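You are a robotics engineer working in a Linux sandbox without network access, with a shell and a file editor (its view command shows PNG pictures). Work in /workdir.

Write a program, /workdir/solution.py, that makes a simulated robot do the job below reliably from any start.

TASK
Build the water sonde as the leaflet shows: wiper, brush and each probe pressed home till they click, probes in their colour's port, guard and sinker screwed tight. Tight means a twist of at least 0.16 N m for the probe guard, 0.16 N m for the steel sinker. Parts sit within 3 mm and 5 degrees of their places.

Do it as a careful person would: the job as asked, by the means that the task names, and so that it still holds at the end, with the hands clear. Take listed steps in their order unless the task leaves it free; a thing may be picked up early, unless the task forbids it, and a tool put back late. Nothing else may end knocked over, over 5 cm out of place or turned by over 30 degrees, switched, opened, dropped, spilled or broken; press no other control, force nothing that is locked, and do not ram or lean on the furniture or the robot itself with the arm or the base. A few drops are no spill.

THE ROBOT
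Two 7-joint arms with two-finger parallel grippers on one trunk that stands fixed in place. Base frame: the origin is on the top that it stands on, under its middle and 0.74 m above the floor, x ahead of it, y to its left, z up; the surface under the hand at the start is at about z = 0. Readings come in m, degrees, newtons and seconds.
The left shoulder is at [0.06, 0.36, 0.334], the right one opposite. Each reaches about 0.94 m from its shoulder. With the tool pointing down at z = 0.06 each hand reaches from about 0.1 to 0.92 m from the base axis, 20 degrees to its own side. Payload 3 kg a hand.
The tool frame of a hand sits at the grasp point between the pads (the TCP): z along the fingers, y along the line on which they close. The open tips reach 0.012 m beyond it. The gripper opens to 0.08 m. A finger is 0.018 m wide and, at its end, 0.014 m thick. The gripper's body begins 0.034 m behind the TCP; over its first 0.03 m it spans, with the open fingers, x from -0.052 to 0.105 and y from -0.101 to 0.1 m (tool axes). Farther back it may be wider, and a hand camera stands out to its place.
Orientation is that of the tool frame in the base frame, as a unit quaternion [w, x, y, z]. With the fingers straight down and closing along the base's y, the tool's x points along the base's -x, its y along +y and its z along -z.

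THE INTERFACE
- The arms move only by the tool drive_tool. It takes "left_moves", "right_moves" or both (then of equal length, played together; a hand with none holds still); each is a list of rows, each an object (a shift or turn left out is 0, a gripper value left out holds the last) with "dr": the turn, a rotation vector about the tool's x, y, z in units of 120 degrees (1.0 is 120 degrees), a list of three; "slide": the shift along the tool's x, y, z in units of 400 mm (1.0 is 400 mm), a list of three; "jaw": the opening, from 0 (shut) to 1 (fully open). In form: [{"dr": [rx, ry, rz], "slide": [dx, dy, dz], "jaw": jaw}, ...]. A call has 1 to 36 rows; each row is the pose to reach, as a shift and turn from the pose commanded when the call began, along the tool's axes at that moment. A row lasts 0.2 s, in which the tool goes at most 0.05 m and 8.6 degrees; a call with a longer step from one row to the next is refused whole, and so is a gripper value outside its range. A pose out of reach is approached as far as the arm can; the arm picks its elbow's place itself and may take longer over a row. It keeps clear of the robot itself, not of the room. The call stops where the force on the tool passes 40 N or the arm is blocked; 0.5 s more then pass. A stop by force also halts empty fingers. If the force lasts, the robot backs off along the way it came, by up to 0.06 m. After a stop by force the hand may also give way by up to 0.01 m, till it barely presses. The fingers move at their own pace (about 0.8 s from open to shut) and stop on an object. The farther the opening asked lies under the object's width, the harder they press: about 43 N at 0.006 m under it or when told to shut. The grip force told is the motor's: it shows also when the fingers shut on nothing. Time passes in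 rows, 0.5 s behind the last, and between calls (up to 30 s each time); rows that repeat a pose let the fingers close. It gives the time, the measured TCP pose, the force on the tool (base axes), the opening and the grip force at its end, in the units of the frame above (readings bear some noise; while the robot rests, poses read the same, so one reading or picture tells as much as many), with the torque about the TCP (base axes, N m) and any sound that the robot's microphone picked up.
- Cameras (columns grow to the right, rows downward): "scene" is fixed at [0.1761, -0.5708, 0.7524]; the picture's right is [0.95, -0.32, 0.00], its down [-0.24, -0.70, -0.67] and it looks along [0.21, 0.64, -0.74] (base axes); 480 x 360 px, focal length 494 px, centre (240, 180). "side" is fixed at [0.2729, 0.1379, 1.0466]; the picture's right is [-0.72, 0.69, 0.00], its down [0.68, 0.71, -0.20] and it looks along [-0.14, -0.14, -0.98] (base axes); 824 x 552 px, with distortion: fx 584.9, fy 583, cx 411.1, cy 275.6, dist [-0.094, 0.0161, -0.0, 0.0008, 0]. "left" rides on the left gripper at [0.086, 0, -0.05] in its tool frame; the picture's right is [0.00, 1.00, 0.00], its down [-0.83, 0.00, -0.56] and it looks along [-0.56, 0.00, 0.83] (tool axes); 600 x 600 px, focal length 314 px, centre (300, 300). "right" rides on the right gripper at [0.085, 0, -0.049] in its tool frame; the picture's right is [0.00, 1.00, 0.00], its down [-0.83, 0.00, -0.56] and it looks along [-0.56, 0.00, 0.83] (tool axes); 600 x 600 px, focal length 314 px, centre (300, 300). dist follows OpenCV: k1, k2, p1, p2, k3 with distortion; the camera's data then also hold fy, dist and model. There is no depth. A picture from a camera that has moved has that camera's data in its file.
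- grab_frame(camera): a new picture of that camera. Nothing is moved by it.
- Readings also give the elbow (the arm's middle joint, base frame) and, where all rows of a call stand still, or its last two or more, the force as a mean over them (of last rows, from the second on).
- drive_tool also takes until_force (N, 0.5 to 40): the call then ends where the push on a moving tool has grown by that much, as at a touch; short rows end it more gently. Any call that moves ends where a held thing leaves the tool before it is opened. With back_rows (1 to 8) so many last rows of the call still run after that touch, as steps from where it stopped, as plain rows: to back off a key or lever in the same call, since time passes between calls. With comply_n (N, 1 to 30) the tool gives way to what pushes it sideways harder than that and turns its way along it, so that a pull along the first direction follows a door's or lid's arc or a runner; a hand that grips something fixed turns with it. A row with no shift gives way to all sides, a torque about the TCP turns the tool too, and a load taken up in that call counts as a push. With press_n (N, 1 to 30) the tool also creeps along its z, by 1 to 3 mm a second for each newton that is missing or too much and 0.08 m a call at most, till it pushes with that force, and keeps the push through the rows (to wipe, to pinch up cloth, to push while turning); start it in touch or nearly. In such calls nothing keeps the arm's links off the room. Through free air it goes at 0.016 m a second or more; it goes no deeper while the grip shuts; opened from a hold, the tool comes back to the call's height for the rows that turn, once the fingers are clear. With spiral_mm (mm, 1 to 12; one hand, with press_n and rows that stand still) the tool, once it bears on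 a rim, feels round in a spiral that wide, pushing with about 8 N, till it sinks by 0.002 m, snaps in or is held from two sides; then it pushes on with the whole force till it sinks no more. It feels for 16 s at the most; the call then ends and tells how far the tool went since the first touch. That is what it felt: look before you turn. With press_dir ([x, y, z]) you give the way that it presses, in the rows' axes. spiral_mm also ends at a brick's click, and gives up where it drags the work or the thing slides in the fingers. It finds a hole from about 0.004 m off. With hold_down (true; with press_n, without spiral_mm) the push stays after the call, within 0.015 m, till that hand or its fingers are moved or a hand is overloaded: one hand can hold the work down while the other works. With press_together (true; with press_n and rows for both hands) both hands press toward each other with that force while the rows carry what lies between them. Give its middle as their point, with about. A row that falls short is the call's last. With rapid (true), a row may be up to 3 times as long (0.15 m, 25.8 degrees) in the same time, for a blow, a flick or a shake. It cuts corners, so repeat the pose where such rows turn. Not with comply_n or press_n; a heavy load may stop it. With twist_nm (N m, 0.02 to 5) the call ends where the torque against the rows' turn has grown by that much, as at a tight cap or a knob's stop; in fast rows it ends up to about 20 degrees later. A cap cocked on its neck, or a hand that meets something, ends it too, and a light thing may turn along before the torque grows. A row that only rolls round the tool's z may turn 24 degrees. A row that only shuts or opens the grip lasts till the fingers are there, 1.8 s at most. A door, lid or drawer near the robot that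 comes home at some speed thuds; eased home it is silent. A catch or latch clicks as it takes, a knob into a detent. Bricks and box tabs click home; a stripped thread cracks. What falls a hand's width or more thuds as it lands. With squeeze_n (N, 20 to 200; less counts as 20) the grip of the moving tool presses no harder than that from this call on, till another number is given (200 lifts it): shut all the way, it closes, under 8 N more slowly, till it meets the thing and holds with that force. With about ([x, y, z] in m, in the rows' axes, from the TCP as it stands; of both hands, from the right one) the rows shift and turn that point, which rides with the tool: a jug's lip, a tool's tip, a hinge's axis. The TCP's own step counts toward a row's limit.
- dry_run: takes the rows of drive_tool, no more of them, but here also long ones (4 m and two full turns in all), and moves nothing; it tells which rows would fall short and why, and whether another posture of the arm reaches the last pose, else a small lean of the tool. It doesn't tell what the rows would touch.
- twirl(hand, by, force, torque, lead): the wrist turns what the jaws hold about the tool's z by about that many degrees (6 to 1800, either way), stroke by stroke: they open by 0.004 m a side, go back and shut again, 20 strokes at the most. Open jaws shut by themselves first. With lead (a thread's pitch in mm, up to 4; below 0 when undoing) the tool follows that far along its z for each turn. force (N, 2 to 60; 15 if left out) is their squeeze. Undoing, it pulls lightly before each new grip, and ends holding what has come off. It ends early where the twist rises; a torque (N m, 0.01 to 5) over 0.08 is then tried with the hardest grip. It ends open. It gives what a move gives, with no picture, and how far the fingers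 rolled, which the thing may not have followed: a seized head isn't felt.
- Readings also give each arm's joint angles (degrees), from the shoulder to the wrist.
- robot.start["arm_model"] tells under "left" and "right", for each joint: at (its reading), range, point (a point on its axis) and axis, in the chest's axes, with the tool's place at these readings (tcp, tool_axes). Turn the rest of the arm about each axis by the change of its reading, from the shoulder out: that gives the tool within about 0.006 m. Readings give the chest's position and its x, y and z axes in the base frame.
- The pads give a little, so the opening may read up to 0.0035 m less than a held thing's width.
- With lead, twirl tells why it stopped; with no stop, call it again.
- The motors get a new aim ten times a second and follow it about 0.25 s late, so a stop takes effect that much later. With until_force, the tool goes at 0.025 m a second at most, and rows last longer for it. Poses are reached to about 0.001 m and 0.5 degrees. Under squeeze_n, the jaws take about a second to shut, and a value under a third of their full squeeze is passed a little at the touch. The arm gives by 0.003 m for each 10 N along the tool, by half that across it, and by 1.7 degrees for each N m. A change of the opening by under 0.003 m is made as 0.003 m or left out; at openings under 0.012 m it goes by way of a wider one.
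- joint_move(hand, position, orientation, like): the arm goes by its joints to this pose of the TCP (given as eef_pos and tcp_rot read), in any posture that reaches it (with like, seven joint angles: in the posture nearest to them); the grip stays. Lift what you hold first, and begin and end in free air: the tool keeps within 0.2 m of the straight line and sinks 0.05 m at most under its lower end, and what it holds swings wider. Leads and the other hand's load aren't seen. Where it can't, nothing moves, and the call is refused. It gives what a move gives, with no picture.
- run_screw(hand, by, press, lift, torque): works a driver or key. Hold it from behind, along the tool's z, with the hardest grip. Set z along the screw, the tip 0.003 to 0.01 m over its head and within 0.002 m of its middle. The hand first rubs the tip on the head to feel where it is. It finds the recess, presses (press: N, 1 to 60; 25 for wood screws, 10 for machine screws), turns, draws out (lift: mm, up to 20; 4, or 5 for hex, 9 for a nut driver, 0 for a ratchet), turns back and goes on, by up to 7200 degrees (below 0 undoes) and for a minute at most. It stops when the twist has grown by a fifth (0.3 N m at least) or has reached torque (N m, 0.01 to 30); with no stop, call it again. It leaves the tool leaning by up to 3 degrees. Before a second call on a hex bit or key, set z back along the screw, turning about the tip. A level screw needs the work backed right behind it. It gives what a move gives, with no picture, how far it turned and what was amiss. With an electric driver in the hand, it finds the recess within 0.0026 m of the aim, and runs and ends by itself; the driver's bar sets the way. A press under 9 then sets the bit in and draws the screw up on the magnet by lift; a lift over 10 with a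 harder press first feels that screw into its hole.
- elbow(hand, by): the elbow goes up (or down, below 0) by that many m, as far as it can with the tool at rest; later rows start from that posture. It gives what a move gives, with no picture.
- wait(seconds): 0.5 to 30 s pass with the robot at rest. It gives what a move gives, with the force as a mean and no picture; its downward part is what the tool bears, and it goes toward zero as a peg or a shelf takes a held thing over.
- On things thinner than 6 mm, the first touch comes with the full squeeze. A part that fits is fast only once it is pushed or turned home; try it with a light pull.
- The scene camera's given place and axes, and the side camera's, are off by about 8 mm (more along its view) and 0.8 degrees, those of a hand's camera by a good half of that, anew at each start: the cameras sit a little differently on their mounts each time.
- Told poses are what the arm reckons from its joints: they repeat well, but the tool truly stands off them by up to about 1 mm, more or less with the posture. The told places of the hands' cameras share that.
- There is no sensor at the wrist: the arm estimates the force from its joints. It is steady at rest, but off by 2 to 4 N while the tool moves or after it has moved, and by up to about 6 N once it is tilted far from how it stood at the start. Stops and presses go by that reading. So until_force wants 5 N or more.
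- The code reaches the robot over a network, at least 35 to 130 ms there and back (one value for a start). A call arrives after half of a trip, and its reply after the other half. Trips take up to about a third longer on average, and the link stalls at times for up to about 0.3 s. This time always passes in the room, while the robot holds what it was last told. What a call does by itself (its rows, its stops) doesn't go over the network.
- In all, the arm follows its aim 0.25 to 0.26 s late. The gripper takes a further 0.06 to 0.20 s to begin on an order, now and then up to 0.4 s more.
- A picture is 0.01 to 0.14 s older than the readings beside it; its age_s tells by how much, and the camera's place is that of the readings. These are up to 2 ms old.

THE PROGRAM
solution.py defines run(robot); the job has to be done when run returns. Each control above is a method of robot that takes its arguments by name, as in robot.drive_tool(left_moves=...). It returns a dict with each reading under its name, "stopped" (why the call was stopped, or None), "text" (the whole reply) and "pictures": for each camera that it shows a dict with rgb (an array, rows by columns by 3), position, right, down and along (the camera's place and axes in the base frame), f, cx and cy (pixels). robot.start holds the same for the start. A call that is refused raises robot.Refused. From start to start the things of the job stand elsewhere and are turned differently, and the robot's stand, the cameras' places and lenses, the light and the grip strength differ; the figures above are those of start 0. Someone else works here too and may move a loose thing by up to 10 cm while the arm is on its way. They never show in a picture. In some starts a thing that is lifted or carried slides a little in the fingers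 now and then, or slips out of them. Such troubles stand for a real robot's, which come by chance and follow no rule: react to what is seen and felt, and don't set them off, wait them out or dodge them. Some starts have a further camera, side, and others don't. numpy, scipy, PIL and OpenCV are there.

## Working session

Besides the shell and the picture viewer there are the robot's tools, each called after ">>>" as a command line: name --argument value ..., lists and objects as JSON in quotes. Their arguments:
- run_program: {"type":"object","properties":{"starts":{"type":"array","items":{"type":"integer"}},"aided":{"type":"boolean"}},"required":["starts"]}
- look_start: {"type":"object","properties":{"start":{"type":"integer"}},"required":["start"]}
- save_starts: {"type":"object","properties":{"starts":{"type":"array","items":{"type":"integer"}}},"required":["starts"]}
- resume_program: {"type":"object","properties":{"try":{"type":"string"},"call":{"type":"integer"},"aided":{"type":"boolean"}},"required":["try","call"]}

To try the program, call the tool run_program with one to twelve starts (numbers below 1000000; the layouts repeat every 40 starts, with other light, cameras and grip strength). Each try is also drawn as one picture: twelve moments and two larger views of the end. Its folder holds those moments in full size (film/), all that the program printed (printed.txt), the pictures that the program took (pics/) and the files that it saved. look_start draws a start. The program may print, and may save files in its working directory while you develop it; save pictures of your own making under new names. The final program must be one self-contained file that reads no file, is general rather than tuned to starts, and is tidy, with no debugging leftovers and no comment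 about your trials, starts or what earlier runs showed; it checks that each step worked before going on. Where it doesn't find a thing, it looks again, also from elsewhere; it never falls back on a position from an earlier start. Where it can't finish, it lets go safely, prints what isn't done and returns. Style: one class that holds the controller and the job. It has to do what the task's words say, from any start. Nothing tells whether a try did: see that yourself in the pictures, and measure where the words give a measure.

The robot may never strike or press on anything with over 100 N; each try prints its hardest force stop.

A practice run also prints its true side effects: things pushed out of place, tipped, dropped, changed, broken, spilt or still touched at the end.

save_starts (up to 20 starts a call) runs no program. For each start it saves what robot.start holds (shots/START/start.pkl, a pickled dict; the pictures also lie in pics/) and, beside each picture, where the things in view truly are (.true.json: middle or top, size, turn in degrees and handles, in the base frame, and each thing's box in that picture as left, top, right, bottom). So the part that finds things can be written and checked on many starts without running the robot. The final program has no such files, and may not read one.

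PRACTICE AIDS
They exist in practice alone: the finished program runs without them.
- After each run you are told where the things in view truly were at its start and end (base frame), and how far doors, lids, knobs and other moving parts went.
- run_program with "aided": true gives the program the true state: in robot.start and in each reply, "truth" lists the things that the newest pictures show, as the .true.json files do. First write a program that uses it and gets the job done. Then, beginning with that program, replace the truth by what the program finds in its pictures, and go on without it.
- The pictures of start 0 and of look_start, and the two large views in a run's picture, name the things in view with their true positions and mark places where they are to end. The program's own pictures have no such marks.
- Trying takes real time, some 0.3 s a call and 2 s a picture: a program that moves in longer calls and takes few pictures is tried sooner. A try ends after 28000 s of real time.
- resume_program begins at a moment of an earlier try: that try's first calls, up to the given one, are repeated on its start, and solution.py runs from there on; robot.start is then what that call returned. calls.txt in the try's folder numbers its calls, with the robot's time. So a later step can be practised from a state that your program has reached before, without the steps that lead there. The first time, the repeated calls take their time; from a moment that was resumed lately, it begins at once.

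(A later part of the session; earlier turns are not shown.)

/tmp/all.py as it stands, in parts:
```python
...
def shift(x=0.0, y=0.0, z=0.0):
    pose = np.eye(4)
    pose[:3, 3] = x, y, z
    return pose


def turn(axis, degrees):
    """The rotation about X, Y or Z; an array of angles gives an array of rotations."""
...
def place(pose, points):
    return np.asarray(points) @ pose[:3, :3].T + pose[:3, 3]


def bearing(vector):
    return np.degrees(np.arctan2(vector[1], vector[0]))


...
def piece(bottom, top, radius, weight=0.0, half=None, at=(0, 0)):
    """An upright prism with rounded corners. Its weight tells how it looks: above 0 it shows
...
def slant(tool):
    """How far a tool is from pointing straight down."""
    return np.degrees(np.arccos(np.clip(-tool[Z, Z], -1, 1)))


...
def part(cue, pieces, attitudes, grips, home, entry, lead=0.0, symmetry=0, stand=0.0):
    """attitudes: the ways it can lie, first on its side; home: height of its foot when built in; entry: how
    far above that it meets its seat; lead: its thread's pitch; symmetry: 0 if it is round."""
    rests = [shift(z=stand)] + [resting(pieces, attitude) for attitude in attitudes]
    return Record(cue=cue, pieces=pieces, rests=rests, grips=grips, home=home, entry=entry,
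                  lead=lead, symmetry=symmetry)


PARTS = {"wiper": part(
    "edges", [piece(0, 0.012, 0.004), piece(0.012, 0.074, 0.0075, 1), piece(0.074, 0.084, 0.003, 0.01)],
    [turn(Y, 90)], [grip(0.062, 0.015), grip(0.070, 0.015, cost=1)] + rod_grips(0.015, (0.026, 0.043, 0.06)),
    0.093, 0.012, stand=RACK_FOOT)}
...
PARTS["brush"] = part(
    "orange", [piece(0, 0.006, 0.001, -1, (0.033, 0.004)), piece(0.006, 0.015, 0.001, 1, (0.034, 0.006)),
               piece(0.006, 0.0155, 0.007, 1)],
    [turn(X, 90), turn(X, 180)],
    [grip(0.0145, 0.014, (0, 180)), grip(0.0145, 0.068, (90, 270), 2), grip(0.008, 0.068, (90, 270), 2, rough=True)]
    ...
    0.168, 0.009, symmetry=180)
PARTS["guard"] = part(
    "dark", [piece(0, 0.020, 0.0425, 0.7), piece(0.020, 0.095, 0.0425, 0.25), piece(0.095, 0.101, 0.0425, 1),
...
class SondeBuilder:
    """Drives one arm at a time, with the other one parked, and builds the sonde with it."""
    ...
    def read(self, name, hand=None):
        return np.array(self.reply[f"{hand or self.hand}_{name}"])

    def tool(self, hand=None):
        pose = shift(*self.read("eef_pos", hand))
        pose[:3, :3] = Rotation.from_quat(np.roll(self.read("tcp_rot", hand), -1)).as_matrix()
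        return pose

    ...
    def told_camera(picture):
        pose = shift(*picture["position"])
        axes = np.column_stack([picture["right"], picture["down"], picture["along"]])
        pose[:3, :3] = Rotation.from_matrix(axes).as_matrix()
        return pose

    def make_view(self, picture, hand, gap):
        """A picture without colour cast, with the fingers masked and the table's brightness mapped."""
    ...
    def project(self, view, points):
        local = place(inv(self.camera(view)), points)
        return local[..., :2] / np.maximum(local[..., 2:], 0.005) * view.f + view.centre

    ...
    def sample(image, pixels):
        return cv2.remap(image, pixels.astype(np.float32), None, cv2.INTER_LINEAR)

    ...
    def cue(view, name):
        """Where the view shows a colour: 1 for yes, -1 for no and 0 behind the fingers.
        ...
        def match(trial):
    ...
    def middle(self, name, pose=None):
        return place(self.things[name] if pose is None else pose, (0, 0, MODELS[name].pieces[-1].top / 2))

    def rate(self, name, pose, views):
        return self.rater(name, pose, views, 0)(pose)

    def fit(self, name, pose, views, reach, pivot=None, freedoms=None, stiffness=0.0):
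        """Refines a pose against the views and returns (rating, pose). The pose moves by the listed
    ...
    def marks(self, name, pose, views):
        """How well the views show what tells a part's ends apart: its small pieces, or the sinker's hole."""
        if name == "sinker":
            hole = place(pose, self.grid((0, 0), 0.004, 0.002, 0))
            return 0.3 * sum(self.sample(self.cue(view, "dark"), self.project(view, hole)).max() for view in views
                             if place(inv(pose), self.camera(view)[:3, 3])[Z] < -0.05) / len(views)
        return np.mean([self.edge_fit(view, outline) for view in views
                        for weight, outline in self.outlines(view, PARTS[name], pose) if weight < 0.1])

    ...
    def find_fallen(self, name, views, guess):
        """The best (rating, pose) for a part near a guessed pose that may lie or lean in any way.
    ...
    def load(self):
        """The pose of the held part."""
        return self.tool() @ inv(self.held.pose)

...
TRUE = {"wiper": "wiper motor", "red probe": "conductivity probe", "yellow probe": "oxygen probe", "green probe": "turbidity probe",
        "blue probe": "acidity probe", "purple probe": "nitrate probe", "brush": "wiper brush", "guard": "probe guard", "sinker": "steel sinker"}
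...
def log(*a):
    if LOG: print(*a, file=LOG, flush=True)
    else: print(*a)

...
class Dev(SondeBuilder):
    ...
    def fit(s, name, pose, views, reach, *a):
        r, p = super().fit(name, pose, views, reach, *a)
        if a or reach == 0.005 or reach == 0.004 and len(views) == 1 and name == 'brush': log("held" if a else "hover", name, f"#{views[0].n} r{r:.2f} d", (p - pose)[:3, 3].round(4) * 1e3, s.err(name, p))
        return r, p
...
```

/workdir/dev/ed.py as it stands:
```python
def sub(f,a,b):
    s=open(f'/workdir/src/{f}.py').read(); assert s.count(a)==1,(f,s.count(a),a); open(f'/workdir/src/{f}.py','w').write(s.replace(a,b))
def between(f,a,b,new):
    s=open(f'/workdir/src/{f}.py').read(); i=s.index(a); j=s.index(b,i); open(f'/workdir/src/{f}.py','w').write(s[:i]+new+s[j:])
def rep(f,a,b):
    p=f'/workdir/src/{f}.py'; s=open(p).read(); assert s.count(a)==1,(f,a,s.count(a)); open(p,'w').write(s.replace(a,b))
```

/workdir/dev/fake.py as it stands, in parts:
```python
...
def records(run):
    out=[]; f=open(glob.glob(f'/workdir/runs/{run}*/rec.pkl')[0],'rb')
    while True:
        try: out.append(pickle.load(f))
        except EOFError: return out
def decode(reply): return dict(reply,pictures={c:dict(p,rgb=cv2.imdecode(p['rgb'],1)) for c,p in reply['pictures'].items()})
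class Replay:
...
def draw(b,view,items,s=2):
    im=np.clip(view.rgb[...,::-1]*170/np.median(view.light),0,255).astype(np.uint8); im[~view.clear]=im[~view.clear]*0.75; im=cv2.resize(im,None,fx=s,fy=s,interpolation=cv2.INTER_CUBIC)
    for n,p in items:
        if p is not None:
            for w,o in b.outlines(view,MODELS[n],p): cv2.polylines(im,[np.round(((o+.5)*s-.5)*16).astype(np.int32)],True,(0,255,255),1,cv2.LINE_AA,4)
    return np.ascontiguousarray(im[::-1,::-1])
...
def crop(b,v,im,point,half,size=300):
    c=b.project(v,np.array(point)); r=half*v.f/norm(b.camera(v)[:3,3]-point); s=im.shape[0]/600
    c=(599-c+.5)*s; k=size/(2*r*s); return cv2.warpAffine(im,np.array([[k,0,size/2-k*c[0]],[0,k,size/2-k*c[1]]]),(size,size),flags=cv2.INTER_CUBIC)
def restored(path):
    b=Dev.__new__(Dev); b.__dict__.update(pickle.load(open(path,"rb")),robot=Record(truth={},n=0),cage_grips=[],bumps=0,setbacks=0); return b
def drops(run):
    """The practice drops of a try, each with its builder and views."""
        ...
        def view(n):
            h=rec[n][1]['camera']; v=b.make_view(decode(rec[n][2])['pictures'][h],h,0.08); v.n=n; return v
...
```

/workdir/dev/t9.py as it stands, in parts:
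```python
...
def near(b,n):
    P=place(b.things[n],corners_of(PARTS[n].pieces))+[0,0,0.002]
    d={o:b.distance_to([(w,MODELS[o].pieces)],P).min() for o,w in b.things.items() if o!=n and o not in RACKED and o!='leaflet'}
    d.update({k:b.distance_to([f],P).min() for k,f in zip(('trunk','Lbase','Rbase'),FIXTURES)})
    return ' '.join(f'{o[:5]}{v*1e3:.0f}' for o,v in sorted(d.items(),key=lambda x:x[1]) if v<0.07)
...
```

```bash
cd /workdir; cat > dev/ih.py <<'E'
from fake import *
import fake,re,os
fake.LOG=open('/dev/null','w')
def dataset():
    if os.path.exists('/tmp/ih.pkl'): return pickle.load(open('/tmp/ih.pkl','rb'))
    D=[]
    for d in sorted(glob.glob('/workdir/runs/03[23]_*')):
        run=d.split('/')[-1]; rec=records(run); S={int(re.findall(r'\d+',p)[-1]):p for p in glob.glob(d+'/state_*.pkl')}; L=open(d+'/log.txt').read().split('\n')
        for i,l in enumerate(L):
            m=re.match(r'held (wiper|\w+ probe) #(\d+)',l)
            if not m or ' l ' not in L[i-1] and ' r ' not in L[i-1] or not L[i-1].startswith('  #'): continue
            name,n=m[1],int(m[2]); h=rec[n][1].get('camera'); t=[t for t in rec[n][2].get('truth') or [] if t['name']==TRUE[name]]
            if not t or t[0]['centre'][2]<0.19: continue
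            st=pickle.load(open(S[max(k for k in S if k<n)],'rb'))
            D.append((run,name,n,h,rec[n][2],rec[n-1][2][h+'_finger_gap'],st,t[0]))
    pickle.dump(D,open('/tmp/ih.pkl','wb')); return D
def cases():
    for run,name,n,h,r,gap,st,t in dataset():
        b=Dev.__new__(Dev); b.__dict__.update(pickle.loads(pickle.dumps(st)),robot=Record(truth={},n=0)); b.things.pop(name,None)
        v=b.make_view(decode(r)['pictures'][h],h,gap); v.n=n; c=place(inv(v.tool),t['centre']); half=PARTS[name].pieces[-1].top/2
        yield Record(run=run,name=name,b=b,v=v,t=t,ref=v.tool@shift(c[0],0,c[2]+half)@turn(Y,180),c=c)
if __name__=='__main__':
    rng=np.random.default_rng(0); out={}
    for k in cases():
        T=k.v.tool; start=T@shift(rng.uniform(-.003,.003))@turn(Y,rng.uniform(-5,5))@inv(T)@k.ref
        for tag,fr,reach,stiff in (('x,p',[0,4],0.004,0),('x,p,y',[0,4,1],0.004,0),('x,p,y,z',[0,4,1,2],0.004,0),('p,y',[4,1],0.004,0)):
            r,p=SondeBuilder.fit(k.b,k.name,start,[k.v],reach,T,fr,stiff)
            foot=place(inv(T),p[:3,3])-place(inv(T),k.ref[:3,3]); ax=inv(T)@p
            out.setdefault((k.name[-5:],tag),[]).append((r,*foot*1e3,np.degrees(np.arcsin(ax[X,Z]))))
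    for key,a in sorted(out.items()):
        a=np.array(a); print(key,len(a),'mean',a.mean(0).round(2),'std',a.std(0).round(2),'p95 |x|',np.percentile(abs(a[:,1]),[50,90,100]).round(1))
E
time /tmp/py ih.py
```

```text
('probe', 'p,y') 110 mean [ 0.69 -1.71 -0.24 -0.24  1.93] std [0.11 4.69 1.53 1.09 5.58] p95 |x| [ 2.2  7.5 28.1]
('probe', 'x,p') 110 mean [ 0.74 -2.22  0.   -1.6   2.97] std [ 0.06  5.04  0.    5.88 11.98] p95 |x| [ 1.7  5.8 41.4]
('probe', 'x,p,y') 110 mean [ 0.75 -1.87  0.07 -1.55  2.45] std [ 0.07  5.44  1.02  6.25 10.65] p95 |x| [ 1.7  5.7 40.3]
('probe', 'x,p,y,z') 110 mean [ 0.8  -6.27 -0.02  8.76 -8.73] std [ 0.08  8.86  1.04  5.72 11.12] p95 |x| [ 4.9 17.1 65.2]
real	0m21.564s
user	0m21.124s
sys	0m0.537s
```

```bash
cd /workdir; sed -i "s/t\[0\]\['centre'\]\[2\]<0.19/t[0]['centre'][2]<0.165/" dev/ih.py; rm /tmp/ih.pkl; cat > /tmp/a.py <<'E'
from ih import *
K=list(cases()); print(len(K))
W=[k for k in K if k.name=='wiper'][:8]; P=[k for k in K if k.name!='wiper'][3:80:10]
ims=[crop(k.b,k.v,draw(k.b,k.v,[],2),k.b.middle(k.name,k.ref),0.055,300) for k in W+P]
cv2.imwrite('/tmp/o.png',np.vstack([np.hstack(ims[i:i+4]) for i in range(0,16,4)]))
E
/tmp/py /tmp/a.py
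```

```text
133
```

View /tmp/o.png

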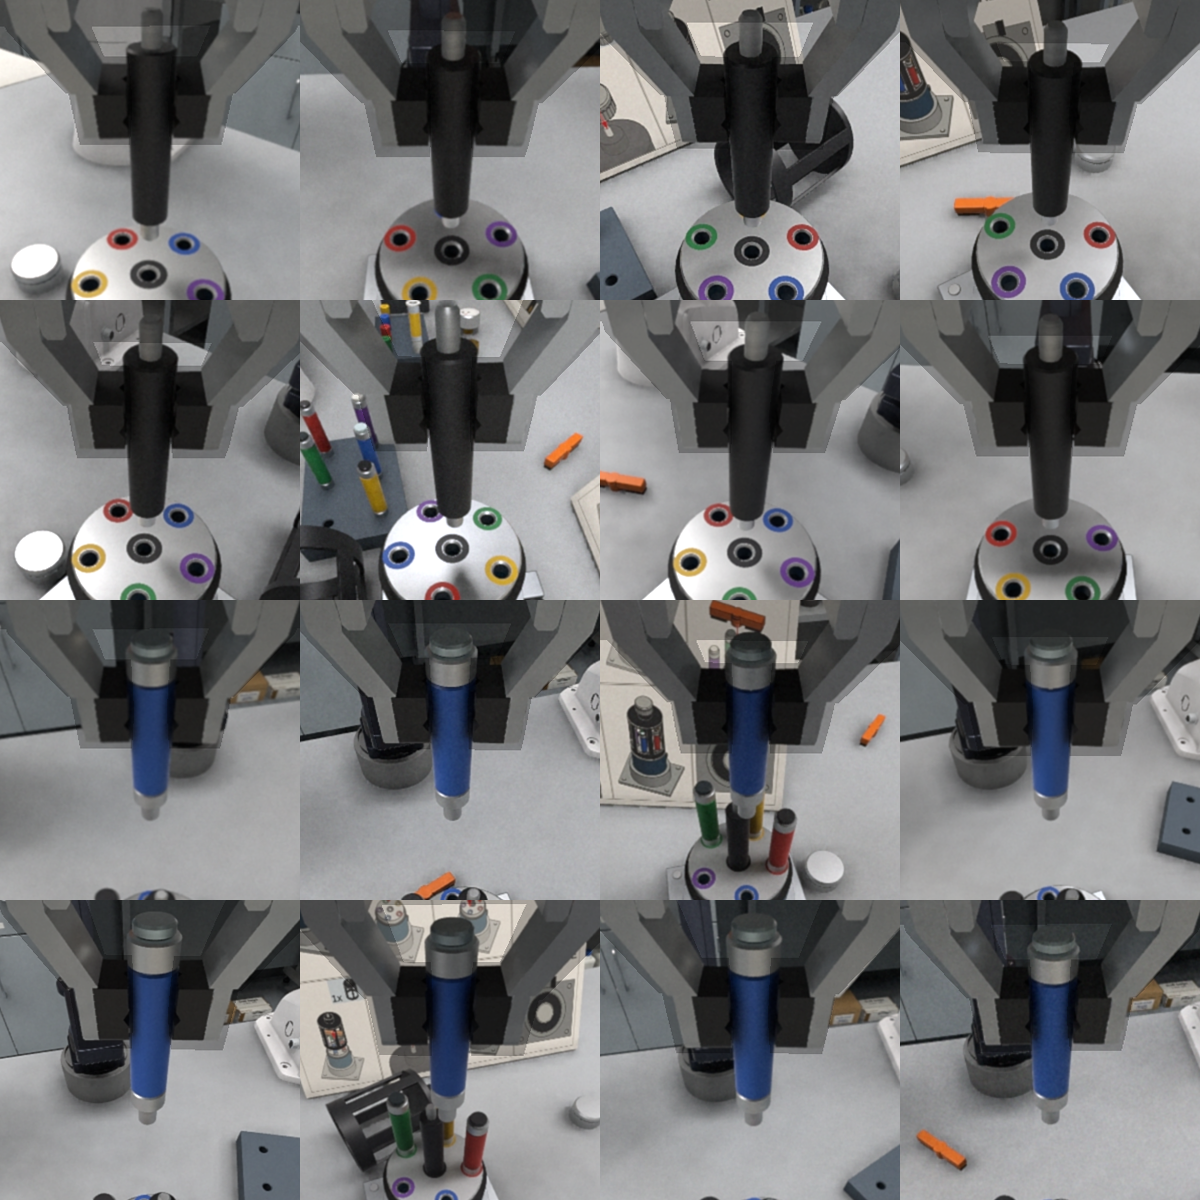

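```bash
cd /workdir; cat > /tmp/a.py <<'E'
from ih import *
def ends(b,name,view,pose):
    tool=view.tool; local=inv(tool)@pose; offs=np.arange(-0.012,0.012,0.00025); out=[]
    marks=[(0.0075,0.012,1),(0.003,0.074,-1)] if name=='wiper' else [(0.007,0.02,1),(0.007,0.064,-1)]
    img=np.clip(-np.log(view.grey/view.light+0.05),-1,3) if name=='wiper' else b.cue(view,PARTS[name].cue)
    for r,h,s in marks:
        c=place(local,(0,0,h)); dz=np.linspace(-0.002,0.002,8)
        sc=0
        for a in np.radians((-20,0,20)):
            P=c+np.stack(np.broadcast_arrays(offs[:,None]+r*np.cos(a),r*np.sin(a),-dz[None]),-1)
            sc=sc+b.sample(img,b.project(view,place(tool,P)))@(s*np.sign(dz))/24
        out.append((offs[sc.argmax()]*1e3,sc.max()))
    (xb,sb),(xt,st)=out; hb,ht=marks[0][1],marks[1][1]
    return xb,xt,xb+(xb-xt)*hb/(ht-hb),sb,st
R={}
for k in cases(): R.setdefault(k.name,[]).append(ends(k.b,k.name,k.v,k.ref))
for n,a in R.items():
    a=np.array(a); print(n,len(a),'mean',a.mean(0).round(2),'std',a.std(0).round(2),'min',a.min(0).round(2),'max',a.max(0).round(2))
E
/tmp/py /tmp/a.py
```

```text
wiper 23 mean [-0.74 -0.23 -0.84  0.44  0.47] std [3.13 4.46 4.49 0.04 0.13] min [ -8.25  -7.75 -10.81   0.37   0.1 ] max [ 4.25 11.75  6.23  0.52  0.72]
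red probe 22 mean [-1.37 -0.75 -1.66  0.85  0.86] std [2.79 5.09 4.64 0.03 0.22] min [-11.75 -12.   -11.64   0.77   0.  ] max [ 4.25 10.25 11.64  0.91  0.97]
yellow probe 22 mean [-1.06 -1.61 -0.8   0.85  0.84] std [1.93 3.48 1.29 0.04 0.27] min [ -7.25 -12.    -5.09   0.74   0.  ] max [1.   1.5  0.77 0.9  0.98]
green probe 22 mean [-1.62 -1.84 -1.53  0.84  0.83] std [2.7  3.69 2.77 0.09 0.26] min [-12.   -12.   -12.     0.47   0.  ] max [0.75 1.25 4.5  0.91 0.96]
blue probe 22 mean [-1.3  -0.67 -1.58  0.85  0.84] std [2.42 3.96 2.5  0.03 0.27] min [ -9.5  -12.    -9.23   0.76   0.  ] max [1.25 7.5  0.91 0.89 0.97]
purple probe 22 mean [-1.86  0.13 -2.77  0.78  0.87] std [3.29 2.45 5.61 0.25 0.19] min [-12.    -3.   -21.66   0.     0.17] max [ 0.25  9.25 -0.09  0.92  0.98]
```

```bash
cd /workdir; python - <<'E'
import re
s=open('/workdir/dev/ih.py').read()
s=s.replace("ref=v.tool@shift(c[0],0,c[2]+half)@turn(Y,180)","ref=shift(*place(v.tool,c*(1,0,1))-(0,0,half))@turn(Z,bearing(v.tool[:2,Y])-90)")
open('/workdir/dev/ih.py','w').write(s)
E
cat > /tmp/a.py <<'E'
from ih import *
def ends(b,name,view,pose):
    offs=np.arange(-0.012,0.012,0.00025); out=[]
    marks=[(0.0075,0.012,1),(0.003,0.074,-1)] if name=='wiper' else [(0.007,0.02,1),(0.007,0.064,-1)]
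    img=np.clip(-np.log(view.grey/view.light+0.05),-1,3) if name=='wiper' else b.cue(view,PARTS[name].cue)
    for r,h,s in marks:
        dz=np.linspace(-0.002,0.002,8)
        sc=0
        for a in np.radians((-20,0,20)):
            P=np.stack(np.broadcast_arrays(offs[:,None]-r*np.cos(a),r*np.sin(a),h+dz[None]),-1)
            sc=sc+b.sample(img,b.project(view,place(pose,P)))@(s*np.sign(dz))/24
        out.append((offs[sc.argmax()]*1e3,sc.max()))
    (xb,sb),(xt,st)=out; hb,ht=marks[0][1],marks[1][1]
    return xb,xt,xb+(xb-xt)*hb/(ht-hb),sb,st
R={}
for k in cases():
    e=ends(k.b,k.name,k.v,k.ref); R.setdefault(k.name,[]).append(e)
    if abs(e[2])>3 or abs(e[1])>3: print(k.run,k.name,k.v.n,np.round(e,2),k.t['tilt'],round(slant(k.v.tool)),k.c)
for n,a in R.items():
    a=np.array(a); print(n,len(a),'med',np.median(a,0).round(2),'mad',(1.48*np.median(abs(a-np.median(a,0)),0)).round(2))
E
/tmp/py /tmp/a.py
```

```text
032_start109 wiper 64 [2.5  4.   2.21 0.38 0.49] 0 12 [-0.0034  0.0004  0.0201]
032_start109 red probe 83 [3.25 4.   2.91 0.87 0.95] 0 0 [0.0024 0.0007 0.0198]
033_start113 green probe 121 [3.25 3.5  3.14 0.84 0.89] 0 0 [0.0006 0.0002 0.0208]
033_start129 wiper 54 [ -9.5    0.5  -11.44   0.18   0.15] 0 35 [-0.0122  0.      0.0156]
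033_start129 purple probe 299 [11.75 11.75 11.75  0.38  0.09] 0 80 [-0.0167 -0.0004  0.0092]
033_start134 wiper 54 [-11.     0.5  -13.23   0.26   0.17] 0 35 [-0.0119  0.0006  0.0165]
wiper 23 med [0.25 1.5  0.01 0.42 0.48] mad [0.74 0.74 0.53 0.04 0.09]
red probe 22 med [0.75 0.63 0.82 0.85 0.94] mad [0.74 1.11 0.82 0.04 0.02]
yellow probe 22 med [0.5  0.63 0.33 0.85 0.92] mad [0.74 1.3  0.81 0.04 0.04]
green probe 22 med [1.   0.38 1.15 0.85 0.91] mad [0.93 0.93 1.06 0.05 0.03]
blue probe 22 med [0.5  0.   0.51 0.85 0.92] mad [0.37 0.74 0.52 0.04 0.02]
purple probe 22 med [0.5  0.38 0.9  0.85 0.94] mad [0.74 1.3  0.64 0.04 0.04]
```

```bash
cd /workdir; ls pics start0 start0/* | head -40; ls /tmp/*.png | head -30
```

```text
pics:

start0:
pics

start0/pics:
000_left.json
000_left.png
000_right.json
000_right.png
000_scene.json
000_scene.png
000_side.json
000_side.png
/tmp/a.png
/tmp/g.png
/tmp/g1.png
/tmp/g2.png
/tmp/m.png
/tmp/m1.png
/tmp/m2.png
/tmp/o.png
```

```bash
cd /workdir; cat > /tmp/a.py <<'E'
from fake import *
import re
best=[]
for d in sorted(glob.glob('/workdir/runs/044*')):
    run=d.split('/')[-1]; S=sorted(glob.glob(d+'/state_*.pkl'),key=lambda p:int(re.findall(r'\d+',p)[-1])); b=restored(S[0]); rec=records(run)
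    if 'leaflet' not in b.things: continue
    L=b.things['leaflet']; C=place(L,[(0,0.21,0.305),(0,-0.21,0.305),(0,-0.21,0),(0,0.21,0)])
    for n,(name,kw,r) in enumerate(rec):
        if name=='grab_frame' and kw['camera'] in b.seats:
            p=r['pictures'][kw['camera']]; v=Record(hand=kw['camera'],told=b.told_camera(p),f=p['f'],centre=np.array([p['cx'],p['cy']])-.5)
            px=b.project(v,C)
            if px.min()>-20 and px.max()<620: best.append((cv2.contourArea(px.astype(np.float32)),run,n,px,cv2.imdecode(p['rgb'],1)))
best.sort(key=lambda t:-t[0]); print([(int(a),r,n) for a,r,n,_,_ in best[:5]])
a,r,n,px,im=best[0]; H=cv2.getPerspectiveTransform(px.astype(np.float32),np.float32([(0,0),(1260,0),(1260,915),(0,915)]))
cv2.imwrite('/tmp/o.png',cv2.warpPerspective(im[...,::-1].copy(),H,(1260,915),flags=cv2.INTER_CUBIC))
E
/tmp/py /tmp/a.py
```

```text
[(70009, '044_start217', 36), (67465, '044_start233', 8), (66235, '044_start217', 8), (65265, '044_start233', 40), (65060, '044_start229', 36)]
```

View /tmp/o.png

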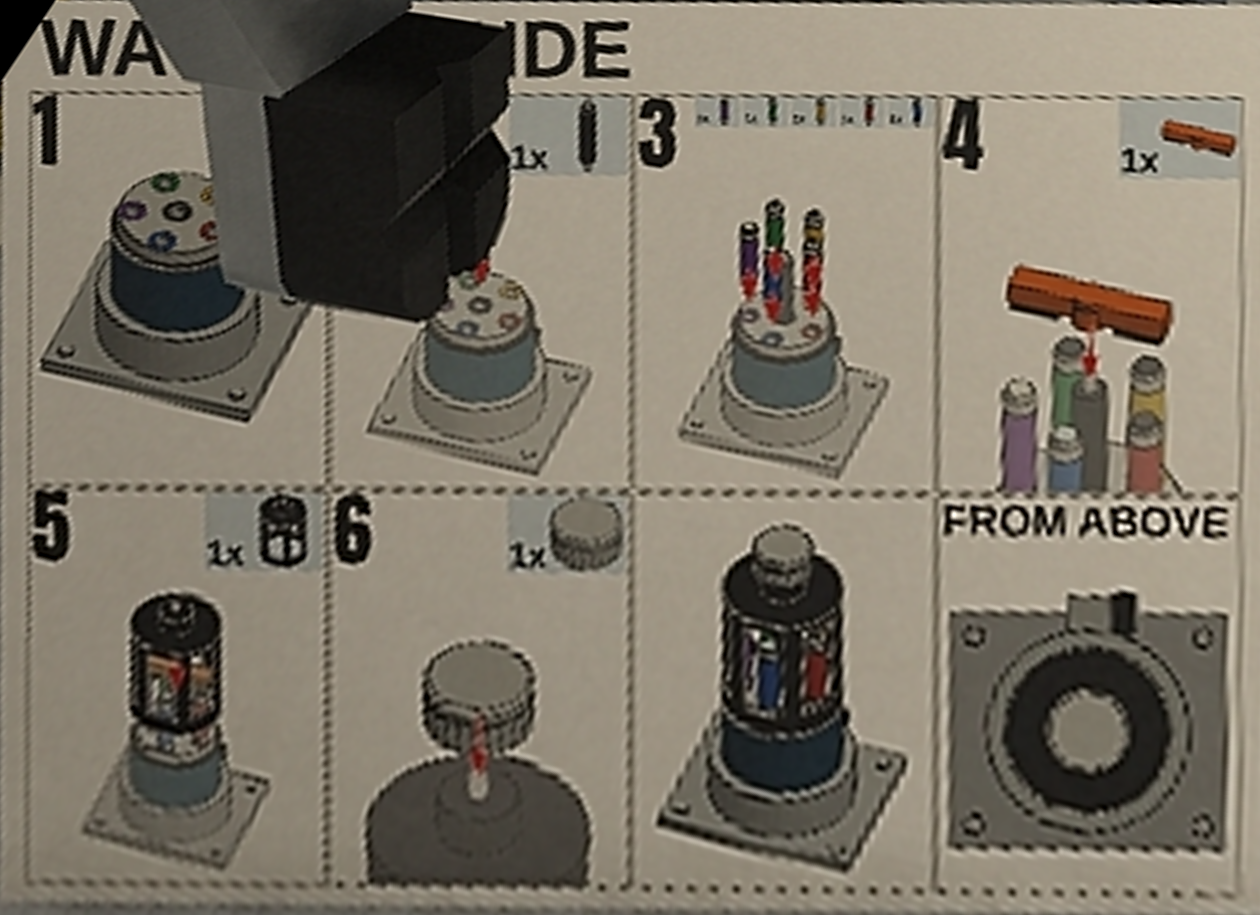

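```bash
cd /workdir; ls runs/*/drops.pkl; cat > /tmp/a.py <<'E'
from fake import *
ims=[]
b=restored('/workdir/runs/044_start222/state_156.pkl'); rec=records('044_start222')
for n in (183,188,214,218,223,264):
    h=rec[n][1]['camera']; v=b.make_view(decode(rec[n][2])['pictures'][h],h,0.08); ims.append(crop(b,v,draw(b,v,[],2),(0.21,-0.014,0.008),0.045,200))
for p in sorted(glob.glob('/workdir/runs/*/drops.pkl')):
    for d in drops(p.split('/')[-2]):
        if d.name=='brush':
            print(d.run,d.truth['tilt'],d.truth['centre'],len(d.near))
            for v in d.near[:3]: ims.append(crop(d.b,v,draw(d.b,v,[],2),d.c,0.045,200))
ims=ims[:36]; ims+=[ims[0]*0]*(-len(ims)%6)
cv2.imwrite('/tmp/o.png',np.vstack([np.hstack(ims[i:i+6]) for i in range(0,len(ims),6)]))
E
/tmp/py /tmp/a.py
```

```text
runs/031_start43/drops.pkl
031_start43 90 [0.467, 0.095, 0.008] 3
```

View /tmp/o.png

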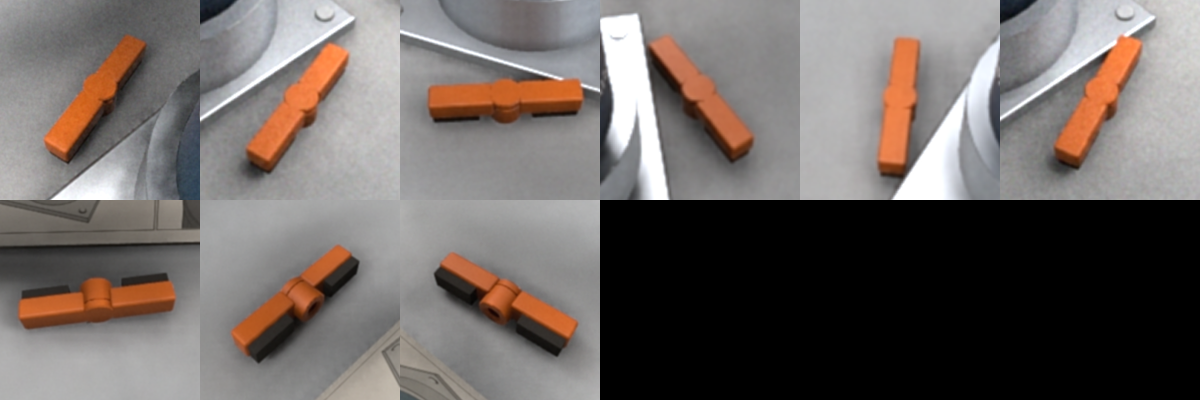

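```bash
cd /workdir; cat > /tmp/e.py <<'E'
from ed import *
rep('head','''    "orange", [piece(0, 0.006, 0.001, -1, (0.033, 0.004)), piece(0.006, 0.015, 0.001, 1, (0.034, 0.006)),
               piece(0.006, 0.0155, 0.007, 1)],
''','''    "orange", [piece(0, 0.006, 0.001, -1, (0.011, 0.004), (x, 0)) for x in (-0.022, 0.022)]
    + [piece(0.006, 0.015, 0.001, 1, (0.034, 0.006)), piece(0.001, 0.0155, 0.007, 1)],
''')
rep('head','''PARTS["guard"] = part(''','''BRISTLES = np.array([(side * x, 0, 0.002) for side in (1, -1) for x in (0.016, 0.021, 0.026)])
PARTS["guard"] = part(''')
rep('see','''        """How well the views show what tells a part's ends apart: its small pieces, or the sinker's hole."""
''','''        """How well the views show what tells a part's ends apart: bristles, a hole, or its small pieces."""
        if name == "brush":
            return 0.15 * np.mean([self.sample(np.maximum(self.cue(view, "dark"), self.cue(view, "orange").clip(max=0)),
                                               self.project(view, place(pose, [BRISTLES]))) for view in views])
''')
E
/tmp/py /tmp/e.py; cat > /tmp/a.py <<'E'
from fake import *
import fake
def show(b,views,guess,truth):
    fake.LOG=open('/dev/null','w'); old=b.marks
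    def marks(n,p,v):
        m=old(n,p,v); print(f"    r{b.rate(n,p,v):.2f} m{m:.2f} up{p[2,2]:.2f} zaxis{bearing(p[:2,2]):.0f} err{((b.middle(n,p)-truth)*1e3).round(1)}"); return m
    b.marks=marks; b.refused=[]
    r,p=b.find_fallen('brush',views,guess); print(f"=> r{r:.2f} up{p[2,2]:.2f} zaxis{bearing(p[:2,2]):.0f}"); del b.marks
b=restored('/workdir/runs/044_start222/state_156.pkl'); rec=records('044_start222')
for ns,t in (((183,188,193),(0.208,-0.013,0.008)),((214,218,223),(0.211,-0.015,0.008)),((264,269,274),(0.211,-0.015,0.008))):
    V=[]
    for n in ns:
        h=rec[n][1]['camera']; v=b.make_view(decode(rec[n][2])['pictures'][h],h,0.08); v.n=n; V.append(v)
    show(b,V,shift(*t[:2])@turn(Z,110),t)
for d in drops('031_start43'):
    if d.name=='brush': show(d.b,d.near,shift(*d.c[:2])@turn(Z,d.truth['yaw']),d.c); print(d.truth)
E
/tmp/py /tmp/a.py; grep -l "brush: it slipped" runs/*/printed.txt
```

```text
    r0.86 m0.00 up1.00 zaxis0 err[-0.3  0.3 -0.3]
    r0.78 m-0.04 up0.00 zaxis-163 err[ 2.5  2.4 -1.1]
    r0.36 m-0.11 up-1.00 zaxis-14 err[-0.3 -0.9 -0.3]
    r0.86 m0.00 up1.00 zaxis0 err[-0.4  0.4 -0.3]
    r0.87 m0.00 up1.00 zaxis21 err[-0.3  0.7 -0.8]
    r0.56 m-0.01 up-0.99 zaxis-140 err[-0.6  0.1 10.3]
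=> r0.90 up1.00 zaxis0
    r0.83 m0.02 up1.00 zaxis0 err[-0.3 -1.3 -0.3]
    r0.75 m-0.03 up0.00 zaxis-156 err[ 2.5 -0.1 -1.1]
    r0.34 m-0.09 up-1.00 zaxis-10 err[-0.8 -0.4 -0.3]
    r0.83 m0.02 up1.00 zaxis0 err[-0.3 -1.2 -0.3]
    r0.86 m0.03 up0.99 zaxis30 err[-0.6 -1.3 -1.2]
    r0.47 m-0.02 up-0.99 zaxis180 err[-0.3 -0.8  6.6]
=> r0.88 up1.00 zaxis0
    r0.82 m0.05 up1.00 zaxis0 err[-0.9  0.1 -0.3]
    r0.76 m0.01 up0.00 zaxis-156 err[ 2.3  0.6 -1.1]
    r0.34 m-0.12 up-1.00 zaxis-13 err[-1.4  0.4 -0.3]
    r0.83 m0.05 up1.00 zaxis0 err[-0.9  0.1 -0.3]
    r0.83 m0.05 up1.00 zaxis71 err[-1.   0.2 -0.4]
    r0.56 m-0.04 up-0.99 zaxis-155 err[-1.1  0.3 11.6]
=> r0.87 up1.00 zaxis0
    r0.66 m0.06 up1.00 zaxis0 err[-2.6  0.6 -0.3]
    r0.88 m0.12 up0.00 zaxis-173 err[ 0.2  1.2 -1.1]
    r0.40 m-0.04 up-1.00 zaxis-23 err[-0.7  0.5 -0.3]
    r0.66 m0.06 up1.00 zaxis0 err[-2.6  0.5 -0.3]
    r0.92 m0.14 up-0.05 zaxis-173 err[ 0.4  1.3 -0.3]
    r0.66 m-0.07 up0.09 zaxis8 err[-5.3  0.6 -1. ]
=> r0.92 up-0.05 zaxis-173
{'name': 'wiper brush', 'centre': [0.467, 0.095, 0.008], 'size': [0.068, 0.015, 0.015], 'yaw': -83.0, 'tilt': 90, 'foot_top_z': [-0.001, 0.017]}
runs/037_start204/printed.txt
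runs/038_start204/printed.txt
runs/042_start211/printed.txt
```

```bash
cd /workdir; cat dev/t9.py; cat /tmp/t9.sh
```

```text
from pl import *
import fake
fake.LOG=open('/dev/null','w')
# parts that roll until they meet something, in the true layouts: t9.py first last [name]
def case(k,name=None):
    rng=np.random.default_rng(k)
    s=rng.integers(40); b=setup(s); n=name or RACKED[rng.integers(6)]; start=b.things[n][:3,3]
    for o in PARTS:
        if o==n: break
        b.things[o]=b.home(o,list(b.seats)[0]); b.built.append(o)
    ri=rng.integers(1,len(PARTS[n].rests)) if n in RACKED else rng.integers(len(PARTS[n].rests)); rest=PARTS[n].rests[ri]; b.things.pop(n); C=corners_of(PARTS[n].pieces)
    C=np.vstack([C]+[p.corners[:24]*(1,1,0)+(0,0,z) for p in PARTS[n].pieces for z in np.linspace(p.bottom,p.top,5)[1:-1]])
    free=lambda p: b.distance(place(shift(z=0.001)@p,C)).min()>0
    while True:
        while True:
            c=start+rng.uniform(0,1)*(b.things['sonde'][:3,3]-start)+rng.normal(0,0.07,3); p=shift(*c[:2])@turn(Z,rng.uniform(0,360))@rest
            if free(p): break
        if ri==1 and n!='brush':
            way=np.cross(p[:3,Z],(0,0,1))*rng.choice([-1,1]); way/=norm(way)
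            for _ in range(int(rng.exponential(0.15)/0.002)):
                q=shift(*0.002*way)@p
                if not free(q):
                    P=place(shift(z=0.001)@q,C); hit=P[b.distance(P)<=0].mean(axis=0); sg=np.sign(np.cross(b.middle(n,p)-hit,way)[Z]); p=shift(*-0.001*way)@p
                    for _ in range(rng.integers(30)):
                        q=shift(*hit)@turn(Z,2*sg)@shift(*-hit)@p
                        if not free(q): break
                        p=q
                    break
                p=q
        m=b.middle(n,p)
        if m[0]>-0.05 and norm((m-b.things['sonde'][:3,3])[:2])<0.5: break
    b.things[n]=p; return s,b,n
def near(b,n):
    P=place(b.things[n],corners_of(PARTS[n].pieces))+[0,0,0.002]
    d={o:b.distance_to([(w,MODELS[o].pieces)],P).min() for o,w in b.things.items() if o!=n and o not in RACKED and o!='leaflet'}
    d.update({k:b.distance_to([f],P).min() for k,f in zip(('trunk','Lbase','Rbase'),FIXTURES)})
    return ' '.join(f'{o[:5]}{v*1e3:.0f}' for o,v in sorted(d.items(),key=lambda x:x[1]) if v<0.07)
if __name__=='__main__':
    ks=[int(a) for a in sys.argv[1].split(',')] if ',' in sys.argv[1] else range(*map(int,sys.argv[1].split(':')))
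    for k in ks:
        s,b,n=case(k,*sys.argv[2:]); t0=time.time(); p=b.things[n]
        print(k,s,n[:3],b.middle(n)[:2].round(2),round(p[Z,Z],1),round(bearing(p[:2,Z])),near(b,n),'|',steps(b,n),f'{time.time()-t0:.0f}s',flush=True)
#!/bin/bash
# t9.sh in out [name]: reruns the failures of a study
K=($(grep "FAIL\|LOOP" $1 | cut -d' ' -f1)); n=$(( ${#K[@]} / 2 ))
A=$(IFS=,; echo "${K[*]:0:n}"); B=$(IFS=,; echo "${K[*]:n}")
/tmp/py t9.py $A $3 > /tmp/t9a.txt & sleep 3; /tmp/py t9.py $B $3 > /tmp/t9b.txt; wait; cat /tmp/t9a.txt /tmp/t9b.txt > $2; grep -c "FAIL\|LOOP" $2
```

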